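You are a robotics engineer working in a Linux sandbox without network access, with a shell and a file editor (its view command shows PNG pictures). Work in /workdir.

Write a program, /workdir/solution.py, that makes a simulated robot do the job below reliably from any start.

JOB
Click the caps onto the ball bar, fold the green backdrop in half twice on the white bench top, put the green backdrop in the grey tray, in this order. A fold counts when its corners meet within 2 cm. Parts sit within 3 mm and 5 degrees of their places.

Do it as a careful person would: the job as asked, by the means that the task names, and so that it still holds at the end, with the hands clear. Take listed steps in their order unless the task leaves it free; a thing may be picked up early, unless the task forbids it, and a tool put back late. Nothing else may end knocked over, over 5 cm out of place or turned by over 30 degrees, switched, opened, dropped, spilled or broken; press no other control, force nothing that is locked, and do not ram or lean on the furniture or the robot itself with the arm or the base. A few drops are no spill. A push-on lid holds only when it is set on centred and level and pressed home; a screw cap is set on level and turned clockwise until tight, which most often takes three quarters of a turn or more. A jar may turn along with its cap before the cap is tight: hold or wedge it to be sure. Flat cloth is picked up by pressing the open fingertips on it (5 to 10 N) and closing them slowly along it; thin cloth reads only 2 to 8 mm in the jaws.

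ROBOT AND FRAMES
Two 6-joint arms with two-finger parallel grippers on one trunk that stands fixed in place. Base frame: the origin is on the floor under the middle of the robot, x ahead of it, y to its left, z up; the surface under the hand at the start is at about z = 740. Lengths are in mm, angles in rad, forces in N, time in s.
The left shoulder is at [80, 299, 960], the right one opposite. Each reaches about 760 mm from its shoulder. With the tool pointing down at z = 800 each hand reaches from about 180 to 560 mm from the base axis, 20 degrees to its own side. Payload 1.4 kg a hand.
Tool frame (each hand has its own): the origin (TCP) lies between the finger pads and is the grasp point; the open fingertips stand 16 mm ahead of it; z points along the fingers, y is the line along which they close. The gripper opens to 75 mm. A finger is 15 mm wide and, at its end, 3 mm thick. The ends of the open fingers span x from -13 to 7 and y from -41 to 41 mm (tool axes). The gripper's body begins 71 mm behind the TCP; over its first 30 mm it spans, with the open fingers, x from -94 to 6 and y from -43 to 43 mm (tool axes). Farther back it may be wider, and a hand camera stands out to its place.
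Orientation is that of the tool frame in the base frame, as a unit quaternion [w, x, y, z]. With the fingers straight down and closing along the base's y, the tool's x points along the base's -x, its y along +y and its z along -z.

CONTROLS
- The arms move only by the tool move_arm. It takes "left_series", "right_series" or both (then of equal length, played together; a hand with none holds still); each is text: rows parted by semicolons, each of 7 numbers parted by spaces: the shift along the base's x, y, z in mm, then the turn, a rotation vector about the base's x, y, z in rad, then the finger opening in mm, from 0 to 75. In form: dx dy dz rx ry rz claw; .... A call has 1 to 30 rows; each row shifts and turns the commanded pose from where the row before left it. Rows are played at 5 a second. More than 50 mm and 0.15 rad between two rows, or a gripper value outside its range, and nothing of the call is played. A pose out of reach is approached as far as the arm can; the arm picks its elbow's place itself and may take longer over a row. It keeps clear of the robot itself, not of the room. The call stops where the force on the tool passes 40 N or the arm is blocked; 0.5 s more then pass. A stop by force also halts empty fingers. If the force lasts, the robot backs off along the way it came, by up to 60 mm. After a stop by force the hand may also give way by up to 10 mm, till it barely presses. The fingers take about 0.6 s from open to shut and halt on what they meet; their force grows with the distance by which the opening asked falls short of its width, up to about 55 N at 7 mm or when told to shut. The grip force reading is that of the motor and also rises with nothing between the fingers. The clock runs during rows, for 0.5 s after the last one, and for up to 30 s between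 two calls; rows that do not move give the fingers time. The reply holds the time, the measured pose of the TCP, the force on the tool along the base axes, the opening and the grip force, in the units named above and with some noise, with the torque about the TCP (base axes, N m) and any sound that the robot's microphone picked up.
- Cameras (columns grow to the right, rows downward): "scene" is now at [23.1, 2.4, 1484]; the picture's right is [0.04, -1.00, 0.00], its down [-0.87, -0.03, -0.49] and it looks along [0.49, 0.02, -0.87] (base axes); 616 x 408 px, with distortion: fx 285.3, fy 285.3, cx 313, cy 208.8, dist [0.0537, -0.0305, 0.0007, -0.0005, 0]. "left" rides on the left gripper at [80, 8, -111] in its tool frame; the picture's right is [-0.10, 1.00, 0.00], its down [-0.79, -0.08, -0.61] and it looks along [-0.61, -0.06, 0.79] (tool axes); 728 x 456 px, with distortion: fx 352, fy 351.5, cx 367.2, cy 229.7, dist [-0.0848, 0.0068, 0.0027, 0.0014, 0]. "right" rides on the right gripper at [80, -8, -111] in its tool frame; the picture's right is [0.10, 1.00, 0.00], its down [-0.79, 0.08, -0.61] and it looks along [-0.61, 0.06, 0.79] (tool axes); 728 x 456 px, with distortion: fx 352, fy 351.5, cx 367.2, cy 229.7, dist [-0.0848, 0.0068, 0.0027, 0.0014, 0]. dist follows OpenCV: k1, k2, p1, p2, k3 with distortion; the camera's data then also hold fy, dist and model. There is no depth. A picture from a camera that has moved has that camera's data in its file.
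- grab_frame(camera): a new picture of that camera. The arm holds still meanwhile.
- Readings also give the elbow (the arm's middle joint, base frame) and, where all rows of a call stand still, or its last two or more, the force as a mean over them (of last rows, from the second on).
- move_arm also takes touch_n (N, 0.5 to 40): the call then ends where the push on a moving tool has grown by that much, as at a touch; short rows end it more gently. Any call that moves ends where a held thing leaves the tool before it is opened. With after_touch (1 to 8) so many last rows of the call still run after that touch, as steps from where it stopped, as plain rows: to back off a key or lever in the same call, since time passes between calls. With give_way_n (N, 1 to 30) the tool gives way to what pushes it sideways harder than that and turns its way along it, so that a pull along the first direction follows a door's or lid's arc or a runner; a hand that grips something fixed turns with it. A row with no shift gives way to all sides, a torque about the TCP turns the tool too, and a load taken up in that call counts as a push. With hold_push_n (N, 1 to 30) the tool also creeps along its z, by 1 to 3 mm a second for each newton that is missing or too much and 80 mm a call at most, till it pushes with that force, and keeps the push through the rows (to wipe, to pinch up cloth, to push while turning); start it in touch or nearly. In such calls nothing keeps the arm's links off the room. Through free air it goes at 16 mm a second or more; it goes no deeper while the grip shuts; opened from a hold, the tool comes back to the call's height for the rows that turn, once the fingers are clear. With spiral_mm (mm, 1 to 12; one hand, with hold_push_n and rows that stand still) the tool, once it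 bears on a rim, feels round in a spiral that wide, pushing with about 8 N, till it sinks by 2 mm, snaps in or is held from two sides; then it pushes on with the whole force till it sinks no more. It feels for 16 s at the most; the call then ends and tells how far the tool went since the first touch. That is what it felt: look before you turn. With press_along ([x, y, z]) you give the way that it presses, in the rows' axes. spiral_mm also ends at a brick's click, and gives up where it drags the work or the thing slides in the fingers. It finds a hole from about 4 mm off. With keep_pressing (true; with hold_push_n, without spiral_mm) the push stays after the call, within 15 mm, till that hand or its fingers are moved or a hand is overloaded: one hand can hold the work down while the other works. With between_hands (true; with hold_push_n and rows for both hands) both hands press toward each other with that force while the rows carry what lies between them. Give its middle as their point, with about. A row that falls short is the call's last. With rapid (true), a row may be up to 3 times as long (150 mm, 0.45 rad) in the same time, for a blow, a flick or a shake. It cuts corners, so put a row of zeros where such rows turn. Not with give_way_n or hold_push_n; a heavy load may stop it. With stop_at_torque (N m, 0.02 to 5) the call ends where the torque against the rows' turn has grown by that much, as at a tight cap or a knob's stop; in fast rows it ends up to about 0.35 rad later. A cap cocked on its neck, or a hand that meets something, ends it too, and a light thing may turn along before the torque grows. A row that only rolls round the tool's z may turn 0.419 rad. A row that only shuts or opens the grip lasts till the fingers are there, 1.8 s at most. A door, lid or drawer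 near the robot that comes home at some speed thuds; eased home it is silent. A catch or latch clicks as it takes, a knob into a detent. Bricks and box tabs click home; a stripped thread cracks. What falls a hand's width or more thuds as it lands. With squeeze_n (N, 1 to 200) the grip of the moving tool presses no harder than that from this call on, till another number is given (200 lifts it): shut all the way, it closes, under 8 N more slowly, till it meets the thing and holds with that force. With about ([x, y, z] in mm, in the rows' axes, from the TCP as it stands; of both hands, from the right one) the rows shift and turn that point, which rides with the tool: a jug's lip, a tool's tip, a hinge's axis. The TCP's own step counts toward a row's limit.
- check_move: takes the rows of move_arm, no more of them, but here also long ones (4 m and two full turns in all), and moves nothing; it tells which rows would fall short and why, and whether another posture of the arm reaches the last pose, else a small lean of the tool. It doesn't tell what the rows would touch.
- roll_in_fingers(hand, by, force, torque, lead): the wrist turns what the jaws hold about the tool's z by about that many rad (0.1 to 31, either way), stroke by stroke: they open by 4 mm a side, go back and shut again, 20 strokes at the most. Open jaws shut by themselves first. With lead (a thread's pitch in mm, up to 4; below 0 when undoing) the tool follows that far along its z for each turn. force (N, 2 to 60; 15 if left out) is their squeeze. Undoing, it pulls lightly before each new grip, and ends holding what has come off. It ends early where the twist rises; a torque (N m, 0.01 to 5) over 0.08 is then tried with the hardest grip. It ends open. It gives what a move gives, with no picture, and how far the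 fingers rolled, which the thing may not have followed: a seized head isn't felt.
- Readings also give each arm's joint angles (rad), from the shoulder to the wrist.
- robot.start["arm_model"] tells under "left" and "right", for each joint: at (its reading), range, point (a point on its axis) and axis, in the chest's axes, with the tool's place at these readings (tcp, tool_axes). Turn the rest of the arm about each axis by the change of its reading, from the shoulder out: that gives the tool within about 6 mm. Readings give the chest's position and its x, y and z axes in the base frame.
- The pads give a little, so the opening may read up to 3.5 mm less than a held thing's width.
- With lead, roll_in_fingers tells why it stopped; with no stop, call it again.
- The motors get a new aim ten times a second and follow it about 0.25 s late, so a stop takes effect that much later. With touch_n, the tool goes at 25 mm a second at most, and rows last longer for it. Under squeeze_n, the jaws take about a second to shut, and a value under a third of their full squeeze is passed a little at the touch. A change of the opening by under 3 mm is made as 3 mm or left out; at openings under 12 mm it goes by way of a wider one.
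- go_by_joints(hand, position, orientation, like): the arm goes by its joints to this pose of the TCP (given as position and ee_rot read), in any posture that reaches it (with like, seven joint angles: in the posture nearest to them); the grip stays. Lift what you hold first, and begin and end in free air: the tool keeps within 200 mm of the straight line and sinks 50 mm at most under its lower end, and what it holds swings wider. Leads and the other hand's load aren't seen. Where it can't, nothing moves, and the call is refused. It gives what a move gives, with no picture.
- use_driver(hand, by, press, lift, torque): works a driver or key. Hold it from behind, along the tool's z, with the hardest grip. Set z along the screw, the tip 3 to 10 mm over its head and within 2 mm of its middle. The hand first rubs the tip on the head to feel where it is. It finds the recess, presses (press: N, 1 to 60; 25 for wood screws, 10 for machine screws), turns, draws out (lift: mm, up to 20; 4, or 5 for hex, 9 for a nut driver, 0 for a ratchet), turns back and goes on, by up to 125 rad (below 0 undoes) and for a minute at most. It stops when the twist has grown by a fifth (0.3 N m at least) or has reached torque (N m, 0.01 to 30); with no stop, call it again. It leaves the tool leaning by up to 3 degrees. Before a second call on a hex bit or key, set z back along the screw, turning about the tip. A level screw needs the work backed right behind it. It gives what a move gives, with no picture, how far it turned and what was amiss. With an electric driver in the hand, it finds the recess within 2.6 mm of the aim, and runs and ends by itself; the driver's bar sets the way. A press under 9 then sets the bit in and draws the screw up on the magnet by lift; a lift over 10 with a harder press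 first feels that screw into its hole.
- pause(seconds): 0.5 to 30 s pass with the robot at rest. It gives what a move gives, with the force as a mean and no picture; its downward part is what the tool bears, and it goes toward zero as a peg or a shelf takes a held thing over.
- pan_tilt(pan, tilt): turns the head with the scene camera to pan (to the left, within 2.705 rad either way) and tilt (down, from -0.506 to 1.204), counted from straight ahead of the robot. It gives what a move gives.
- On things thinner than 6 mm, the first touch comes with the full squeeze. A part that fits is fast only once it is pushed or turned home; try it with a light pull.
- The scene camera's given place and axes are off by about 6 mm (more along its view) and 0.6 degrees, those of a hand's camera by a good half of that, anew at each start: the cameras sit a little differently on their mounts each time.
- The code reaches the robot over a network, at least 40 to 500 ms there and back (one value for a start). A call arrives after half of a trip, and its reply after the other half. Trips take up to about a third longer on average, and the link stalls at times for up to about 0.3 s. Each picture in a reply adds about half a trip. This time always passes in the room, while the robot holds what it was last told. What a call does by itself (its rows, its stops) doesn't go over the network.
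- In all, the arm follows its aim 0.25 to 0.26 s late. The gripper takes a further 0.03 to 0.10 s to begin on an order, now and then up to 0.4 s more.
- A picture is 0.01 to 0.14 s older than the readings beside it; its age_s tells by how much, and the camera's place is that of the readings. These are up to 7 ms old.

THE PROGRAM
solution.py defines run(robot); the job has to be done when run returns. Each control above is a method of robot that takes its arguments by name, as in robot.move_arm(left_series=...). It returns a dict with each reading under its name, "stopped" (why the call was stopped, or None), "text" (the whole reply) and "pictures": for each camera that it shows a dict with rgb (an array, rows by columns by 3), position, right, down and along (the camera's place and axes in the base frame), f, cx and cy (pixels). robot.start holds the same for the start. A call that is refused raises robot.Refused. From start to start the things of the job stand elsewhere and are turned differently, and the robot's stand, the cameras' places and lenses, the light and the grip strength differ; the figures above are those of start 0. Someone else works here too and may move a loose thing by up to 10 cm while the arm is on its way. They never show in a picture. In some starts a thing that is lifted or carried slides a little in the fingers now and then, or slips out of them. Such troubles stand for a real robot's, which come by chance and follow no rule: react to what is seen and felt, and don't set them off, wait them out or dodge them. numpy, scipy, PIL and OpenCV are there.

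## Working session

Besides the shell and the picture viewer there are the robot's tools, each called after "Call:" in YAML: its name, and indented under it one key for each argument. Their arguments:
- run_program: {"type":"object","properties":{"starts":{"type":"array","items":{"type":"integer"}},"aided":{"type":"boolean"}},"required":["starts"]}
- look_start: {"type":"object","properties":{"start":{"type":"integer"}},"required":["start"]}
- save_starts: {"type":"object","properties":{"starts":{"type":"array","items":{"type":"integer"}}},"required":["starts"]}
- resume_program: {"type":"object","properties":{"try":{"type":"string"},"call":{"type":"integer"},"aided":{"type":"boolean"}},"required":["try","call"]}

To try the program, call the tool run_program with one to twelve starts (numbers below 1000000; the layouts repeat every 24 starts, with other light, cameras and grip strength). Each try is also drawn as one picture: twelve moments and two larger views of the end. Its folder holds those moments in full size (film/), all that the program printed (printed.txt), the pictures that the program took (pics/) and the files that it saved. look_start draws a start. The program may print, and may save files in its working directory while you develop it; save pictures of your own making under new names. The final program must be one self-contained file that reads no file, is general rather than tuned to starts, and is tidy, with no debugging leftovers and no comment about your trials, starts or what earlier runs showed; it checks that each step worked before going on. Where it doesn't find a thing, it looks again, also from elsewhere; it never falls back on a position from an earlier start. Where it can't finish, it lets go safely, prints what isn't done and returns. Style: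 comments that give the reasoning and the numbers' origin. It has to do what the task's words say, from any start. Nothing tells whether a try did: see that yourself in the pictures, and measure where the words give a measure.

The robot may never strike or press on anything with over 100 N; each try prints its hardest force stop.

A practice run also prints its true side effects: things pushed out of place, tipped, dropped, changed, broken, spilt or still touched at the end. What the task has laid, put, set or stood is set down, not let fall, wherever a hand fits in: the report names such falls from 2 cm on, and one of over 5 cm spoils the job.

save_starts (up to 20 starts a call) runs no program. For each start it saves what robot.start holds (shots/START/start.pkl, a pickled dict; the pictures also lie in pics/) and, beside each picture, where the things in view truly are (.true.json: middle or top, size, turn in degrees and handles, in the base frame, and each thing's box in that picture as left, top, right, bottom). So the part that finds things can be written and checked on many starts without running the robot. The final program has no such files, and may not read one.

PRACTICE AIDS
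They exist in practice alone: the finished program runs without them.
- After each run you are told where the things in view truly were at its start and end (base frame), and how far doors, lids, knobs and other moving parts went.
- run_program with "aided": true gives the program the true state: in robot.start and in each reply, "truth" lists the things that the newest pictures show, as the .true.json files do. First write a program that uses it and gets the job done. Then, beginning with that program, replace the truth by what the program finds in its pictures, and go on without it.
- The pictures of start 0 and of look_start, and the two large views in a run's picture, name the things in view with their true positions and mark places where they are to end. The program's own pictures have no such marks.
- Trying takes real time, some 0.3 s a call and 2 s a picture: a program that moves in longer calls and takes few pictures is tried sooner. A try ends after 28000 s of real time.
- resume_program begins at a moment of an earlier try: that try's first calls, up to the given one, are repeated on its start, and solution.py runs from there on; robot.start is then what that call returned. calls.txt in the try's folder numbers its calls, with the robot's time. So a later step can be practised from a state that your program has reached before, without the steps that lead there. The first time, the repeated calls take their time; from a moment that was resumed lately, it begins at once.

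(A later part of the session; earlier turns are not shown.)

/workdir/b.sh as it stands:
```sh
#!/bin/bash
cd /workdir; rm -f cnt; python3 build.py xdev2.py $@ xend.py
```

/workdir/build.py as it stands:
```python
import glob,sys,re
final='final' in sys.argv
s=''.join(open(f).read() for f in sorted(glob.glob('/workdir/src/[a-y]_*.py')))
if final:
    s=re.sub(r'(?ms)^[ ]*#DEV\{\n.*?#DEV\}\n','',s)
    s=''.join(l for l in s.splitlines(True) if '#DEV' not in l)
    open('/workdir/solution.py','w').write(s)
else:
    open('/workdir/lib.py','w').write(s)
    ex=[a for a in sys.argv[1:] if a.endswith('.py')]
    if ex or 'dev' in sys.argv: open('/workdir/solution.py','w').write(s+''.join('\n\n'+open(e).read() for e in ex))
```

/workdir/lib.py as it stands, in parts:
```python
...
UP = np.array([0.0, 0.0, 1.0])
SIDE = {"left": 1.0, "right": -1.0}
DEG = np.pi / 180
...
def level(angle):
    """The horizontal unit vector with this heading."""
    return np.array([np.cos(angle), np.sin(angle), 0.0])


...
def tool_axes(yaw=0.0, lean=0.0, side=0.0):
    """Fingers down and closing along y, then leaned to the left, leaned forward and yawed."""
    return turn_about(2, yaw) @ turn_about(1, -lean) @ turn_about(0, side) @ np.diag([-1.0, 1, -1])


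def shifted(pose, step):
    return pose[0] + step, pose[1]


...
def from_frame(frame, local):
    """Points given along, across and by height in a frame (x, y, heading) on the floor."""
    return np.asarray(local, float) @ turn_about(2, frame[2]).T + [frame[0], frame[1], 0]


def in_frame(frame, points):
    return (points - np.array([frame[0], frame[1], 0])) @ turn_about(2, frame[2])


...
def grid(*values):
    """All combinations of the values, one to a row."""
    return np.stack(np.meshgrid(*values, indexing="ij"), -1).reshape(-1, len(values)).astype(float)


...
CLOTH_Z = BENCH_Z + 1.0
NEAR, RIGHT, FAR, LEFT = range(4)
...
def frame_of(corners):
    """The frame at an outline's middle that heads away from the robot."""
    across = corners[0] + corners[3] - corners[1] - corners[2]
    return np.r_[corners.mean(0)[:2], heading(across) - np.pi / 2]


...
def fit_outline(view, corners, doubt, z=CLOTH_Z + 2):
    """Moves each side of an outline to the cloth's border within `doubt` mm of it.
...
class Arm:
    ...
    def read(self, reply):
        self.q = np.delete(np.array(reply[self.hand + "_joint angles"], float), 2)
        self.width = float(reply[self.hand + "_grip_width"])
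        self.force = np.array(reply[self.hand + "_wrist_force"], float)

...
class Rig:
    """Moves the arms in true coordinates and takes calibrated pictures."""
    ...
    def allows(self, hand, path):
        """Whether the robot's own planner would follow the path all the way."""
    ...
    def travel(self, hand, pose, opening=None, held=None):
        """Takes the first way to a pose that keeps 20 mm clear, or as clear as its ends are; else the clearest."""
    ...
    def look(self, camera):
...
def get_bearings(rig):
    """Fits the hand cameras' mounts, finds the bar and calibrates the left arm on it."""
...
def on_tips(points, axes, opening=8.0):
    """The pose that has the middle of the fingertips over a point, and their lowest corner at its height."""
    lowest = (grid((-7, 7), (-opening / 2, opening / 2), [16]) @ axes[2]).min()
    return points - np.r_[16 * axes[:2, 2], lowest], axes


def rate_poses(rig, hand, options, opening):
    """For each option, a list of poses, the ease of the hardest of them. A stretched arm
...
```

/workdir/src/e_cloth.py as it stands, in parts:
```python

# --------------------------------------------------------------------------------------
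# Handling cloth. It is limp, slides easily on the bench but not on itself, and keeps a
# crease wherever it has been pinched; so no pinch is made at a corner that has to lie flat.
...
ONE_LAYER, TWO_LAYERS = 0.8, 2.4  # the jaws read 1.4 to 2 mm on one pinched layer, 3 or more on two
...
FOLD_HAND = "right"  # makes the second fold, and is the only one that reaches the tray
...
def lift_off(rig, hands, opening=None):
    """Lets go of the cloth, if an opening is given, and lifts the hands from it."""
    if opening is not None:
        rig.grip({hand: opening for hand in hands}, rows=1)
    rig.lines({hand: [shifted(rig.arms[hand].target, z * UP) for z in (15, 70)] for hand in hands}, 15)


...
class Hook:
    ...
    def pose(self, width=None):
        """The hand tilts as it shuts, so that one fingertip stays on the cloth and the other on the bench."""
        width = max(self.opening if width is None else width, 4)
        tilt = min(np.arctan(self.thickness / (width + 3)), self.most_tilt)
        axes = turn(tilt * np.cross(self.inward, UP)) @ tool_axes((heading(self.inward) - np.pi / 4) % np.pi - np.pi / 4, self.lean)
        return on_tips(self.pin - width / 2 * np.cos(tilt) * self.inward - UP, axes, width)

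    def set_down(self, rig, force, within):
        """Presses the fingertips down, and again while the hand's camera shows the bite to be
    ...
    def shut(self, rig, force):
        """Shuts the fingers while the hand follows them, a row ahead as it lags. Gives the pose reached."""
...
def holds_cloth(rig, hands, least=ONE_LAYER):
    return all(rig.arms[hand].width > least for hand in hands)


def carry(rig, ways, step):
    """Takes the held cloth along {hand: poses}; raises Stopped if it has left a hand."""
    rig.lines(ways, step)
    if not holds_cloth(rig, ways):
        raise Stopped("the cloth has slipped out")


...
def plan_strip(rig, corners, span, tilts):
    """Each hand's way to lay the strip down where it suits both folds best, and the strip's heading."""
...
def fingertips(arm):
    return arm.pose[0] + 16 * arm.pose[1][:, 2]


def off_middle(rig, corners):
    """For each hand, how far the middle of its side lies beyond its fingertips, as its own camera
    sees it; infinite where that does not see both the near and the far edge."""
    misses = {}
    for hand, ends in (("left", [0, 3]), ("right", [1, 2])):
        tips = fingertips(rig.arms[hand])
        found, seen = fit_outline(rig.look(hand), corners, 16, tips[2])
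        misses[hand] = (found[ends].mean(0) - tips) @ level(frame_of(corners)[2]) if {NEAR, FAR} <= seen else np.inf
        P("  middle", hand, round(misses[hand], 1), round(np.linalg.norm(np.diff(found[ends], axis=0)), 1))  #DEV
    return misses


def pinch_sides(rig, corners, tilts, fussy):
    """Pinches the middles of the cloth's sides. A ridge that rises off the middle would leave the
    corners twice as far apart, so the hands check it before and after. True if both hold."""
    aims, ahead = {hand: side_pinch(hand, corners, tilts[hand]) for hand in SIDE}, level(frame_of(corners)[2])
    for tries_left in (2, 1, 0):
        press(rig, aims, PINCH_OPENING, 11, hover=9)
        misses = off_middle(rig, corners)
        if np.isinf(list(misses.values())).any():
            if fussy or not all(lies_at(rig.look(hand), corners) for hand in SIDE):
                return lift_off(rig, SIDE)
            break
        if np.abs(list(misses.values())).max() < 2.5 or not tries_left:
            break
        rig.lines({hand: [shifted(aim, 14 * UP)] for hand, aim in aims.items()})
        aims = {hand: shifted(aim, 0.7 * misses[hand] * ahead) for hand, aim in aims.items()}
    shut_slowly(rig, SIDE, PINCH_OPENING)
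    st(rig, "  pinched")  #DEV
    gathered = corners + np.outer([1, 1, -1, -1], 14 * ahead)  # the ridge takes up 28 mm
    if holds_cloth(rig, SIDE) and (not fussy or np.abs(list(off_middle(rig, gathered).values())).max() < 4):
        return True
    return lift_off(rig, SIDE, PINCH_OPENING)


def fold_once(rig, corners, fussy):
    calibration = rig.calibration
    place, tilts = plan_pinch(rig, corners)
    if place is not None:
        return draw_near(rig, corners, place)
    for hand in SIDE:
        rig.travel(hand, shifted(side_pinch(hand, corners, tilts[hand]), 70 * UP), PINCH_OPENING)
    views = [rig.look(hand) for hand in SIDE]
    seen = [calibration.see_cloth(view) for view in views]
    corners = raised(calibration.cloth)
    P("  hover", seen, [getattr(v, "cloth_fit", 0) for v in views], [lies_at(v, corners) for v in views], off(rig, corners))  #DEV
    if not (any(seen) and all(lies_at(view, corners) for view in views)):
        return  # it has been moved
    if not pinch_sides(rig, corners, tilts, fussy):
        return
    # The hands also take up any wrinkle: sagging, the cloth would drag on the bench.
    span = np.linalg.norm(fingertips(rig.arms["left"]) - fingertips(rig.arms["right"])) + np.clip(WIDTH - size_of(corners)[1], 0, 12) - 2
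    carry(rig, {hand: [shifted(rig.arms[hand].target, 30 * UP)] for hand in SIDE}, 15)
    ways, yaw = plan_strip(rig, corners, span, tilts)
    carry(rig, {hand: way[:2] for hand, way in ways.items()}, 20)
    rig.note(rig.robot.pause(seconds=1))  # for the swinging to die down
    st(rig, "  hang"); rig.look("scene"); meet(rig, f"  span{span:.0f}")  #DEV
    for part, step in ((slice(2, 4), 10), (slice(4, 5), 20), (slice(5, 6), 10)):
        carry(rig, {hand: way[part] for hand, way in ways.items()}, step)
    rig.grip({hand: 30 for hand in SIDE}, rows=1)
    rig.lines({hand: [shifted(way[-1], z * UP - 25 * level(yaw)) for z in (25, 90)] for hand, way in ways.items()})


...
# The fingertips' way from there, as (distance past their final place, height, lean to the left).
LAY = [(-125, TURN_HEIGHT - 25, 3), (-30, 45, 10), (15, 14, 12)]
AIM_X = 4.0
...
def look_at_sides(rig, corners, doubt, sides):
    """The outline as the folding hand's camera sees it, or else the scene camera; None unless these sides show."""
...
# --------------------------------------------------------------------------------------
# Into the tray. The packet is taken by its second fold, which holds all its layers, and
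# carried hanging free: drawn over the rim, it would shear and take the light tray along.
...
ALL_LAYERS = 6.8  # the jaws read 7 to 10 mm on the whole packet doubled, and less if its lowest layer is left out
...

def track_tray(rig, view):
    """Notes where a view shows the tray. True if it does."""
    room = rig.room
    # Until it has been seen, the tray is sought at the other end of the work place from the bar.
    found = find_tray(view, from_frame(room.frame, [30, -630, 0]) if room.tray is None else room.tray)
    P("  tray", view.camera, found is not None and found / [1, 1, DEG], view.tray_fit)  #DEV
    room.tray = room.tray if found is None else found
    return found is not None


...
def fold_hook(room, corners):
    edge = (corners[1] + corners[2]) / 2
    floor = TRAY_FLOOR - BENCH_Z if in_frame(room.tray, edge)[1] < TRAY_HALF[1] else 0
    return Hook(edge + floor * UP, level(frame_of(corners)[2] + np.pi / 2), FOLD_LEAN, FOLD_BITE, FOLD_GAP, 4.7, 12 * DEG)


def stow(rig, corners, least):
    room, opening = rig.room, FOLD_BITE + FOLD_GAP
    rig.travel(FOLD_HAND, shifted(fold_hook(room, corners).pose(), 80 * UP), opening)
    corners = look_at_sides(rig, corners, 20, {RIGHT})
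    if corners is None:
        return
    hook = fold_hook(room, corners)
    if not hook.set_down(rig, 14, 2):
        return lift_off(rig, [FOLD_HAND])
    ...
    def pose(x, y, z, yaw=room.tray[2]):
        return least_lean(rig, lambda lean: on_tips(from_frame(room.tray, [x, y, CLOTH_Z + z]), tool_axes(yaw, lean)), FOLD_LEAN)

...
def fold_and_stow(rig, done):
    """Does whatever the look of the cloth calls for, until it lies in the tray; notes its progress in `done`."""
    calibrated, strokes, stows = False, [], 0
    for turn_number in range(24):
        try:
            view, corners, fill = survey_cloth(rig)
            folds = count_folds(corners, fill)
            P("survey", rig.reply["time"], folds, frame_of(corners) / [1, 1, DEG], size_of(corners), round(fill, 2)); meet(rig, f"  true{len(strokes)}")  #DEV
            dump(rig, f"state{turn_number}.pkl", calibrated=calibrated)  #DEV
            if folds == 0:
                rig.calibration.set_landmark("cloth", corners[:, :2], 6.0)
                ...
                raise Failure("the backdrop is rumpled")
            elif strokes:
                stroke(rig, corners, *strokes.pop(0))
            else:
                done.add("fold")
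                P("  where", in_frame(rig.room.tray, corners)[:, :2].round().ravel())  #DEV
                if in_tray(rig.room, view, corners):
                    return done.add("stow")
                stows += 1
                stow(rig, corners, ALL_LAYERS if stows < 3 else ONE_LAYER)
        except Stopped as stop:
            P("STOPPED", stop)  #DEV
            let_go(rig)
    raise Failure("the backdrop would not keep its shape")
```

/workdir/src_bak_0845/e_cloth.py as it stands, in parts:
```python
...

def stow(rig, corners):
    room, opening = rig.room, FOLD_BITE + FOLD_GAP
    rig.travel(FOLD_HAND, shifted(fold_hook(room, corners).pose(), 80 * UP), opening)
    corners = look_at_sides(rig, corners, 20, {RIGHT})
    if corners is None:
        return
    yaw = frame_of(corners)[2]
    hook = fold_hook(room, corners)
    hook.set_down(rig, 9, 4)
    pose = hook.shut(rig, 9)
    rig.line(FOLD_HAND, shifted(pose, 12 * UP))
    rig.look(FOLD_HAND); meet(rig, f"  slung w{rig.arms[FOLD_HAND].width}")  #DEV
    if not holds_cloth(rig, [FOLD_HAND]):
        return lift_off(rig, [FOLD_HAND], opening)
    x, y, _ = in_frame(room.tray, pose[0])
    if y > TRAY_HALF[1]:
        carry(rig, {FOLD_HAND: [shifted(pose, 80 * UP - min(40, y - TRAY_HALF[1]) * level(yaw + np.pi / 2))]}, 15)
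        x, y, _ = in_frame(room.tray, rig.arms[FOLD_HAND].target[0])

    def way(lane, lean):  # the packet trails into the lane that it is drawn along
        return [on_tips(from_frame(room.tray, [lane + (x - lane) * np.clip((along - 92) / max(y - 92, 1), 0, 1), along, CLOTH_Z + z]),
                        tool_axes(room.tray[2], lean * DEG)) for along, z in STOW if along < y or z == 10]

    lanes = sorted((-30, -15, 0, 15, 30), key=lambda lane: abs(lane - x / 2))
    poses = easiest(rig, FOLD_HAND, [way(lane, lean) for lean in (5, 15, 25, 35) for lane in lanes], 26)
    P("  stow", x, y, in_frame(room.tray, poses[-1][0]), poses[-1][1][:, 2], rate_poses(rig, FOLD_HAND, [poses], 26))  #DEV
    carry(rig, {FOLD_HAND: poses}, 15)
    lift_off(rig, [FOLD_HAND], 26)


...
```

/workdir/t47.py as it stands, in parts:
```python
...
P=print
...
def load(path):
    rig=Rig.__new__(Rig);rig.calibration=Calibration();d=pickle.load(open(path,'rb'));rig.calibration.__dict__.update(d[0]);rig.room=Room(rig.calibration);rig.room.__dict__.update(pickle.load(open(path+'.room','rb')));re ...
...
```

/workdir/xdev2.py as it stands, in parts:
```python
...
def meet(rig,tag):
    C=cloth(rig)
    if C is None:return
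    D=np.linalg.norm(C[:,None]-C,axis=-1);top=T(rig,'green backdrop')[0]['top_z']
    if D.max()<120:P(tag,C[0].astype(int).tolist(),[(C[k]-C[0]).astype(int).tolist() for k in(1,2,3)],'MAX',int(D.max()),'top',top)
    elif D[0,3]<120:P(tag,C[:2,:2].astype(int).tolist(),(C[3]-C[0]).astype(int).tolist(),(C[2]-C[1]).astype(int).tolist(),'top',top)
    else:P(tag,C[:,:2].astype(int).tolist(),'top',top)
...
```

```bash
cd /workdir; cat t47.py | head -20; cat xdev2.py | cut -c1-260; cat > t61.py <<'E'
from t47 import *
import glob
for S in (99,114,98,118,100):
    f=sorted(glob.glob(f'runs/207_start{S}/state*.pkl'),key=lambda s:int(s.split('state')[1].split('.')[0]))[-1]
    rig=load(f);room=rig.room
    print(S,'tray',(room.tray/[1,1,DEG]).round(), [l.strip() for l in open(f'runs/207_start{S}/log.txt') if 'where' in l][0])
    leans=np.arange(1,40,2)*DEG
    for lane in(-20,-45):
      for (y,z) in ((140,60),(85,66),(0,62),(-58,38),(-74,20)):
        row=[]
        for t in (0,-25,-35,-45,-55):
            r=rate_poses(rig,'right',[[on_tips(from_frame(room.tray,[lane,y,CLOTH_Z+z]),tool_axes(room.tray[2],l,t*DEG))] for l in leans],20)
            row.append(int(round(leans[np.argmax(r>=2)]/DEG)) if (r>=2).any() else -1)
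        print('  ',lane,y,z,row)
E
python3 t61.py
```

```text
import pickle,sys,numpy as np
exec(open('lib.py').read());np.set_printoptions(precision=1,suppress=True,linewidth=190)
P=print
class R:pass
def load(path):
    rig=Rig.__new__(Rig);rig.calibration=Calibration();d=pickle.load(open(path,'rb'));rig.calibration.__dict__.update(d[0]);rig.room=Room(rig.calibration);rig.room.__dict__.update(pickle.load(open(path+'.room','rb')));return rig
if __name__=='__main__':
    rig=load('runs/197_start18/state1.pkl');room=rig.room
    print(room.frame,room.tray,room.caps,room.capped)
    for x in (315,330,345,360):
      for y in (80,100,120):
        for a in (-8,0):
            fold=np.array([x,y,a*DEG]);strip=rectangle([*from_frame(fold,[DEPTH/4,0,0])[:2],fold[2]],DEPTH/2,WIDTH)
            print(x,y,a,round(room_round(room,strip)),round(room.inside_bench(strip).min()),[rate_poses(rig,h,[[p] for p in drape_poses(h,fold,358,6*DEG,DRAPE[1::4])],0) for h in SIDE],[rate_poses(rig,'right',[[p] for p in second_fold_poses(room,strip,l)[0]],20) for l in END_LEANS[::3]])
#DEV helpers appended to experiments
import pickle,sys,time
np.set_printoptions(precision=1,suppress=True,linewidth=190)
_f=None
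def P(*a):
    global _f
    if _f is None:_f=open('log.txt','w')
    print(*a,file=_f,flush=True)
def T(rig,name): return [t for t in (getattr(rig,'truth',None) or []) if t['name']==name]
def dump(rig,name='state.pkl',**more):
    pickle.dump((rig.calibration.__dict__,{h:{k:v for k,v in a.__dict__.items() if k!='calibration'} for h,a in rig.arms.items()},more),open(name,'wb'));pickle.dump({k:v for k,v in rig.room.__dict__.items() if k!='calibration'},open(name+'.room','wb'))
def restore(robot,path):
    rig=Rig(robot);d=pickle.load(open(path,'rb'));rig.calibration.__dict__.update(d[0])
    for h in SIDE:rig.arms[h].__dict__.update(d[1][h])
    rig.room.__dict__.update(pickle.load(open(path+'.room','rb')))
    rig.note(robot.start);rig.more=d[2];return rig
def cloth(rig):
    c=T(rig,'green backdrop');return np.array(c[0]['own_corners']) if c else None
def st(rig,tag,hands=SIDE):
    P(tag,'t',rig.reply['time'],*[f"{h[0]} e{(rig.arms[h].pose[0]-rig.arms[h].target[0]).round()} w{rig.arms[h].width}" for h in hands])
def off(rig,corners):
    C=cloth(rig)
    if C is None:return ''
    d=corners[:,None,:2]-C[:,:2];k=np.linalg.norm(d,axis=2).argmin(1);return [d[i,k[i]].round().astype(int).tolist() if np.linalg.norm(d[i,k[i]])<40 else '' for i in range(4)]
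def meet(rig,tag):
    C=cloth(rig)
    if C is None:return
    D=np.linalg.norm(C[:,None]-C,axis=-1);top=T(rig,'green backdrop')[0]['top_z']
    if D.max()<120:P(tag,C[0].astype(int).tolist(),[(C[k]-C[0]).astype(int).tolist() for k in(1,2,3)],'MAX',int(D.max()),'top',top)
    elif D[0,3]<120:P(tag,C[:2,:2].astype(int).tolist(),(C[3]-C[0]).astype(int).tolist(),(C[2]-C[1]).astype(int).tolist(),'top',top)
    else:P(tag,C[:,:2].astype(int).tolist(),'top',top)
def seecloth(rig,view):
    k=rig.calibration.see_cloth(view);rig.seen=getattr(rig,'seen',[])+[(view.camera[0],k,round(float(getattr(view,'cloth_fit',(0,0))[1])))];return k
def capst(rig,tag):pass
_note=Rig.note
KNOWN=('stops so far','time','left_','right_','chest','head pan','truth')
def note(self,reply):
    _note(self,reply);self.truth=reply.get('truth') or getattr(self,'truth',None)
    extra=[l[:160] for l in reply['text'].splitlines() if not l.startswith(KNOWN) and 'joints allow' not in l]
    if extra and extra!=['taken']:P('  REPLY',reply['time'],extra,*([(h,a.force,a.q.round(2).tolist(),a.pose[0]) for h,a in self.arms.items()] if reply['stopped'] else []))
    return reply
Rig.note=note
_look=Rig.look
def look(self,camera):
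    v=_look(self,camera);self.truth=v.truth or getattr(self,'truth',None);self.views=[];return v
Rig.look=look
def variant(L):
    import os
    n=int(open('/workdir/cnt').read()) if os.path.exists('/workdir/cnt') else 0
    open('/workdir/cnt','w').write(str(n+1));P('VARIANT',n,L[n%len(L)]);return L[n%len(L)]
def watch(rig,h,target,yaw,lean,side,dist,off=20):
    axes=tool_axes(yaw*DEG,lean*DEG,side*DEG);m=rig.calibration.mount[h][0];ray=np.array([-np.sin(off*DEG),-0.05*SIDE[h],np.cos(off*DEG)])
    rig.travel(h,(np.asarray(target,float)-axes@(m+dist*ray),axes),75)
def restore2(robot,path):
    rig=Rig(robot);d=pickle.load(open(path,'rb'));rig.calibration.__dict__.update(d[0])
    rig.room.__dict__.update(pickle.load(open(path+'.room','rb')))
    rig.note(robot.start)
    for h,a in rig.arms.items():a.adrift=True;a.opening=min(75,round(a.width));rig.anchor(h)
    return rig
def pinch_log(rig,corners,tips):
    vs=[rig.look(h) for h in SIDE];C=cloth(rig)
    if C is None:return
    u=level(frame_of(corners)[2]);o=[]
    for (a,b),t,v in zip(((0,3),(1,2)),tips,vs):
        f,seen=fit_outline(v,corners+np.outer([1,1,-1,-1],14*u),14)
        o.append((round(((C[a]+C[b])/2-t)@u,1),round(((C[a]+C[b])/2-(corners[a]+corners[b])/2)@u,1),round(((f[a]+f[b])/2-t)@u,1),sorted(seen)))
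    P('  asym',o)
def by_start(L):
    import os
    S=int(os.getcwd().split('start')[-1]);kw={}
    for starts,k in L:
        if S in starts:kw.update(k)
    globals().update(kw);P('VARIANT',kw)
99 tray [ 531. -234.   -1.] where [-174.  409. -178.  220.  -19.  214.  -23.  406.]
   -20 140 60 [7, 23, 33, -1, -1]
   -20 85 66 [3, 13, 21, 31, -1]
   -20 0 62 [1, 3, 7, 13, 23]
   -20 -58 38 [1, 1, 1, 5, 11]
   -20 -74 20 [1, 1, 1, 1, 7]
   -45 140 60 [1, 17, 27, -1, -1]
   -45 85 66 [1, 7, 15, 25, -1]
   -45 0 62 [1, 1, 1, 7, 15]
   -45 -58 38 [1, 1, 1, 1, 3]
   -45 -74 20 [1, 1, 1, 1, 1]
114 tray [ 551. -226.   -5.] where [-234.  399. -219.  207.  -60.  216.  -80.  409.]
   -20 140 60 [19, 39, -1, -1, -1]
   -20 85 66 [13, 29, 39, -1, -1]
   -20 0 62 [7, 17, 23, 33, -1]
   -20 -58 38 [3, 9, 13, 21, 31]
   -20 -74 20 [3, 7, 11, 17, 27]
   -45 140 60 [15, 35, -1, -1, -1]
   -45 85 66 [9, 23, 33, -1, -1]
   -45 0 62 [1, 11, 17, 25, -1]
   -45 -58 38 [1, 3, 7, 13, 23]
   -45 -74 20 [1, 1, 5, 11, 21]
98 tray [ 565. -270.    5.] where [-148.  402. -176.  217.  -16.  189.    2.  386.]
   -20 140 60 [11, 19, 25, 35, -1]
   -20 85 66 [9, 15, 19, 25, 37]
   -20 0 62 [7, 9, 11, 13, 21]
   -20 -58 38 [7, 5, 7, 9, 13]
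   -20 -74 20 [7, 5, 5, 7, 11]
   -45 140 60 [5, 13, 19, 29, -1]
   -45 85 66 [3, 9, 13, 19, 29]
   -45 0 62 [1, 3, 3, 7, 13]
   -45 -58 38 [1, 1, 1, 1, 5]
   -45 -74 20 [1, 1, 1, 1, 3]
118 tray [ 598. -348.   -7.] where [-261.  415. -249.  223.  -89.  231. -107.  428.]
   -20 140 60 [19, 31, 39, -1, -1]
   -20 85 66 [15, 23, 29, 39, -1]
   -20 0 62 [13, 17, 21, 25, 35]
   -20 -58 38 [13, 13, 15, 19, 25]
   -20 -74 20 [13, 13, 13, 17, 23]
   -45 140 60 [13, 25, 33, -1, -1]
   -45 85 66 [11, 19, 23, 33, -1]
   -45 0 62 [7, 11, 13, 19, 27]
   -45 -58 38 [7, 7, 9, 11, 17]
   -45 -74 20 [7, 7, 7, 11, 15]
100 tray [ 529. -340.    0.] where [-148.  389. -157.  197.    5.  187.   12.  382.]
   -20 140 60 [3, 11, 17, 25, 39]
   -20 85 66 [1, 7, 9, 15, 25]
   -20 0 62 [1, 1, 3, 5, 9]
   -20 -58 38 [3, 1, 1, 1, 1]
   -20 -74 20 [3, 1, 1, 1, 1]
   -45 140 60 [1, 5, 9, 17, 31]
   -45 85 66 [1, 1, 3, 7, 17]
   -45 0 62 [1, 1, 1, 1, 1]
   -45 -58 38 [1, 1, 1, 1, 1]
   -45 -74 20 [1, 1, 1, 1, 1]
```

```bash
cd /workdir; cp -r src src_bak_1500; grep -B3 -A3 "REPLY" runs/207_start114/log.txt | cut -c1-260 | head -12
python3 - <<'E'
s=open('src/e_cloth.py').read()
a=s.index('# Into the tray. The packet');b=s.index('def track_tray')
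s=s[:a]+'''# Into the tray. The packet is taken by its second fold, which holds all its layers, and is
# drawn in low over the rim; hanging free, its layers would slip on one another.
# --------------------------------------------------------------------------------------

FOLD_BITE, FOLD_GAP, FOLD_LEAN = 54.0, 11.0, 5 * DEG
LANES = (-20.0, -42.0)  # the packet's x in the tray's frame; the nearer lane is for a tray that is hard to reach
# The fingertips' way, as (y in the tray's frame, height, tilt ahead). The rim holds the lowest layer
# back by 10 to 15 mm; bent round fingers that point ahead, that layer is drawn on by about as much.
STOW_WAY = [(180, 45, 0), (140, 60, 16), (85, 66, 55), (0, 62, 55), (-58, 38, 55), (-74, 20, 55), (-66, 14, 5)]


'''+s[b:]
a=s.index('def stow(rig');b=s.index("# --------------------------------------------------------------------------------------\n# The cloth's part")
s=s[:a]+'''def stow_way(rig, pin, yaw, lane):
    """How well a lane suits the arm, and the way into it with as much tilt as a moderate lean allows."""
    tray = rig.room.tray
    x, y, _ = in_frame(tray, pin)
    total, way = 0, []
    for along, z, tilt in [(y - 3, 18, 0), *(step for step in STOW_WAY[:-2] if step[0] < y - 20), *STOW_WAY[-2:]]:
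        share = np.interp(along, [min(60, y - 60), y], [0, 1])  # the packet comes into the lane as it crosses the rim
        spot = from_frame(tray, [lane + share * (x - lane), along, CLOTH_Z + z])
        angles = grid(np.arange(5, 35, 2), np.arange(tilt, -1, -4))
        poses = [on_tips(spot, tool_axes(tray[2] + share * (yaw - tray[2]), lean, -ahead)) for lean, ahead in angles * DEG]
        worth = 50 * np.minimum(rate_poses(rig, FOLD_HAND, [[pose] for pose in poses], 20), 2) + angles[:, 1] - (angles[:, 0] / 5) ** 2
        total += worth.max()
        way.append(poses[worth.argmax()])
        rig.dbg = getattr(rig, "dbg", []) + [angles[worth.argmax()].astype(int).tolist()]  #DEV
    return total + lane, way


def stow(rig, corners):
    room, opening = rig.room, FOLD_BITE + FOLD_GAP
    rig.travel(FOLD_HAND, shifted(fold_hook(room, corners).pose(), 80 * UP), opening)
    closer = look_at_sides(rig, corners, 20, {RIGHT})
    corners = corners if closer is None else closer  # the hook checks the edge once more
    hook = fold_hook(room, corners)
    if not hook.set_down(rig, 14, 2):
        return lift_off(rig, [FOLD_HAND])
    hook.shut(rig, 14)
    rig.look(FOLD_HAND); meet(rig, f"  slung w{rig.arms[FOLD_HAND].width}"); rig.dbg = []  #DEV
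    if not holds_cloth(rig, [FOLD_HAND], TWO_LAYERS):
        return lift_off(rig, [FOLD_HAND], opening)
    _, way = max((stow_way(rig, hook.pin, frame_of(corners)[2], lane) for lane in LANES), key=lambda rated: rated[0])
    lane = in_frame(room.tray, way[-1][0])[0]; P("  way", round(lane), *(rig.dbg[:len(way)] if lane > -32 else rig.dbg[len(way):]))  #DEV
    carry(rig, {FOLD_HAND: way}, 12)
    rig.look(FOLD_HAND); meet(rig, "  Tdown")  #DEV
    lift_off(rig, [FOLD_HAND], 26)


'''+s[b:]
s=s.replace("calibrated, strokes, stows = False, [], 0","calibrated, strokes = False, []").replace("""                stows += 1
                stow(rig, corners, ALL_LAYERS if stows < 3 else ONE_LAYER)""","""                stow(rig, corners)""")
s=s.replace("(15, 14, 12)]","(16.5, 14, 12)]")
s=s.replace("""    if holds_cloth(rig, SIDE) and (not fussy or np.abs(list(off_middle(rig, gathered).values())).max() < 4):
        return True""","""    off_middle(rig, gathered)  #DEV
    if holds_cloth(rig, SIDE):
        return True""")
s=s.replace("""    ways, yaw = plan_strip(rig, corners, span, tilts)
""","""    P("  tent"); off_middle(rig, corners + np.outer([1, 1, -1, -1], 36 * level(frame_of(corners)[2])), CLOTH_Z); meet(rig, f"  tent {fingertips(rig.arms['left'])} {fingertips(rig.arms['right'])}")  #DEV
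    ways, yaw = plan_strip(rig, corners, span, tilts)
""")
s=s.replace("def off_middle(rig, corners):","def off_middle(rig, corners, z=None):").replace("fit_outline(rig.look(hand), corners, 16, tips[2])","fit_outline(rig.look(hand), corners, 16, tips[2] if z is None else z)")
open('src/e_cloth.py','w').write(s)
E
cat > x91.py <<'E'
_run=run
def run(robot):
    S=int(__import__('os').getcwd().split('start')[-1])
    if S>=120:return _run(robot)
    rig=Rig(robot);get_bearings(rig)
    fold_and_stow(rig,set())
E
cat xend.py; ./b.sh x91.py; grep -n "def fit_outline" -A6 src/*.py | cut -c1-170; grep -n "def grid" -A4 src/*.py
cat > t62.py <<'E'
from t47 import *
import glob,time
for S in (99,114,98,118,100,107):
    f=sorted(glob.glob(f'runs/207_start{S}/state*.pkl'),key=lambda s:int(s.split('state')[1].split('.')[0]))[-1]
    rig=load(f);room=rig.room
    w=np.array([l.strip() for l in open(f'runs/207_start{S}/log.txt') if 'where' in l][0].split('[')[1].strip(']').split(),float).reshape(4,2)
    c=from_frame(room.tray,np.c_[w,[CLOTH_Z]*4]);h=fold_hook(room,c)
    for lane in LANES:
        rig.dbg=[];t=time.time();r,way=stow_way(rig,h.pin,frame_of(c)[2],lane);print(S,lane,round(r),rig.dbg,round(time.time()-t,2))
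E
python3 t62.py
```

```text
  tray scene [ 547.3 -225.3   -5.3] (74, 77, 97)
survey 54.5 0 [536.6 109.9   5.1] [303.6 372.9] 0.95
  true0 [[374, 279], [409, -99], [715, -69], [677, 307]] top 752.0
  REPLY 120.6 ['right hand out of reach, approached as far as the arm can: row 25 (row 25: joint 4 at its end (1 is at the shoulder); short by 7.0 mm and 0.035 rad)']
  pinch plan [540.6 107.1   5.9] [465.6 107.1   3. ] [10.   9.   7.9] [-60.4 -51.9 -44.1] [10.   9.   7.9] [9.9 9.  7.9]
  tray scene [ 552.5 -226.    -4.9] (74, 77, 98)
survey 146.0 0 [538.8 110.9   5.6] [305.4 374.6] 0.95
_run=run
def run(robot):
    import traceback
    try:_run(robot)
    except Exception as e:P('EXC',repr(e)[:200],[f'{f.name}:{f.line[:70]}' for f in traceback.extract_tb(e.__traceback__)[1:3]])
src/b_vision.py:445:def fit_outline(view, corners, doubt, z=CLOTH_Z + 2):
src/b_vision.py-446-    """Moves each side of an outline to the cloth's border within `doubt` mm of it.
src/b_vision.py-447-
src/b_vision.py-448-    Gives the new corners and the set of the sides that were seen.
src/b_vision.py-449-    """
src/b_vision.py-450-    for reach in (doubt, 8):
src/b_vision.py-451-        lines, seen = [], set()
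src/a_base.py:80:def grid(*values):
src/a_base.py-81-    """All combinations of the values, one to a row."""
src/a_base.py-82-    return np.stack(np.meshgrid(*values, indexing="ij"), -1).reshape(-1, len(values)).astype(float)
src/a_base.py-83-
src/a_base.py-84-
99 -20.0 958 [[5, 0], [5, 0], [9, 16], [15, 31], [11, 43], [11, 55], [7, 55], [5, 5]] 0.19
99 -42.0 957 [[5, 0], [5, 0], [5, 16], [13, 35], [11, 51], [5, 55], [5, 55], [5, 5]] 0.19
114 -20.0 855 [[13, 0], [9, 0], [19, 16], [15, 11], [19, 31], [19, 43], [19, 47], [5, 5]] 0.15
114 -42.0 869 [[13, 0], [7, 0], [13, 12], [19, 23], [17, 35], [15, 47], [13, 47], [5, 5]] 0.17
98 -20.0 956 [[5, 0], [5, 0], [9, 16], [19, 39], [17, 51], [13, 55], [11, 55], [7, 5]] 0.19
98 -42.0 962 [[5, 0], [5, 0], [7, 16], [17, 43], [13, 55], [5, 55], [5, 55], [5, 5]] 0.19
118 -20.0 885 [[5, 0], [5, 0], [13, 16], [25, 35], [21, 39], [19, 47], [23, 55], [11, 5]] 0.16
118 -42.0 905 [[5, 0], [5, 0], [9, 16], [23, 39], [21, 47], [15, 51], [13, 51], [7, 5]] 0.18
100 -20.0 995 [[5, 0], [5, 0], [5, 16], [15, 47], [9, 55], [5, 55], [5, 55], [5, 5]] 0.2
100 -42.0 981 [[5, 0], [5, 0], [5, 16], [13, 51], [5, 55], [5, 55], [5, 55], [5, 5]] 0.2
107 -20.0 1011 [[5, 0], [5, 0], [5, 16], [9, 55], [5, 55], [5, 55], [5, 55], [5, 5]] 0.2
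107 -42.0 991 [[5, 0], [5, 0], [5, 16], [5, 55], [5, 55], [5, 55], [5, 55], [5, 5]] 0.19
```

```bash
cd /workdir; sed -i 's/_run/_job/g' x91.py; ./b.sh x91.py; python3 -c "import ast;ast.parse(open('solution.py').read())"
```

```text
(no output)
```

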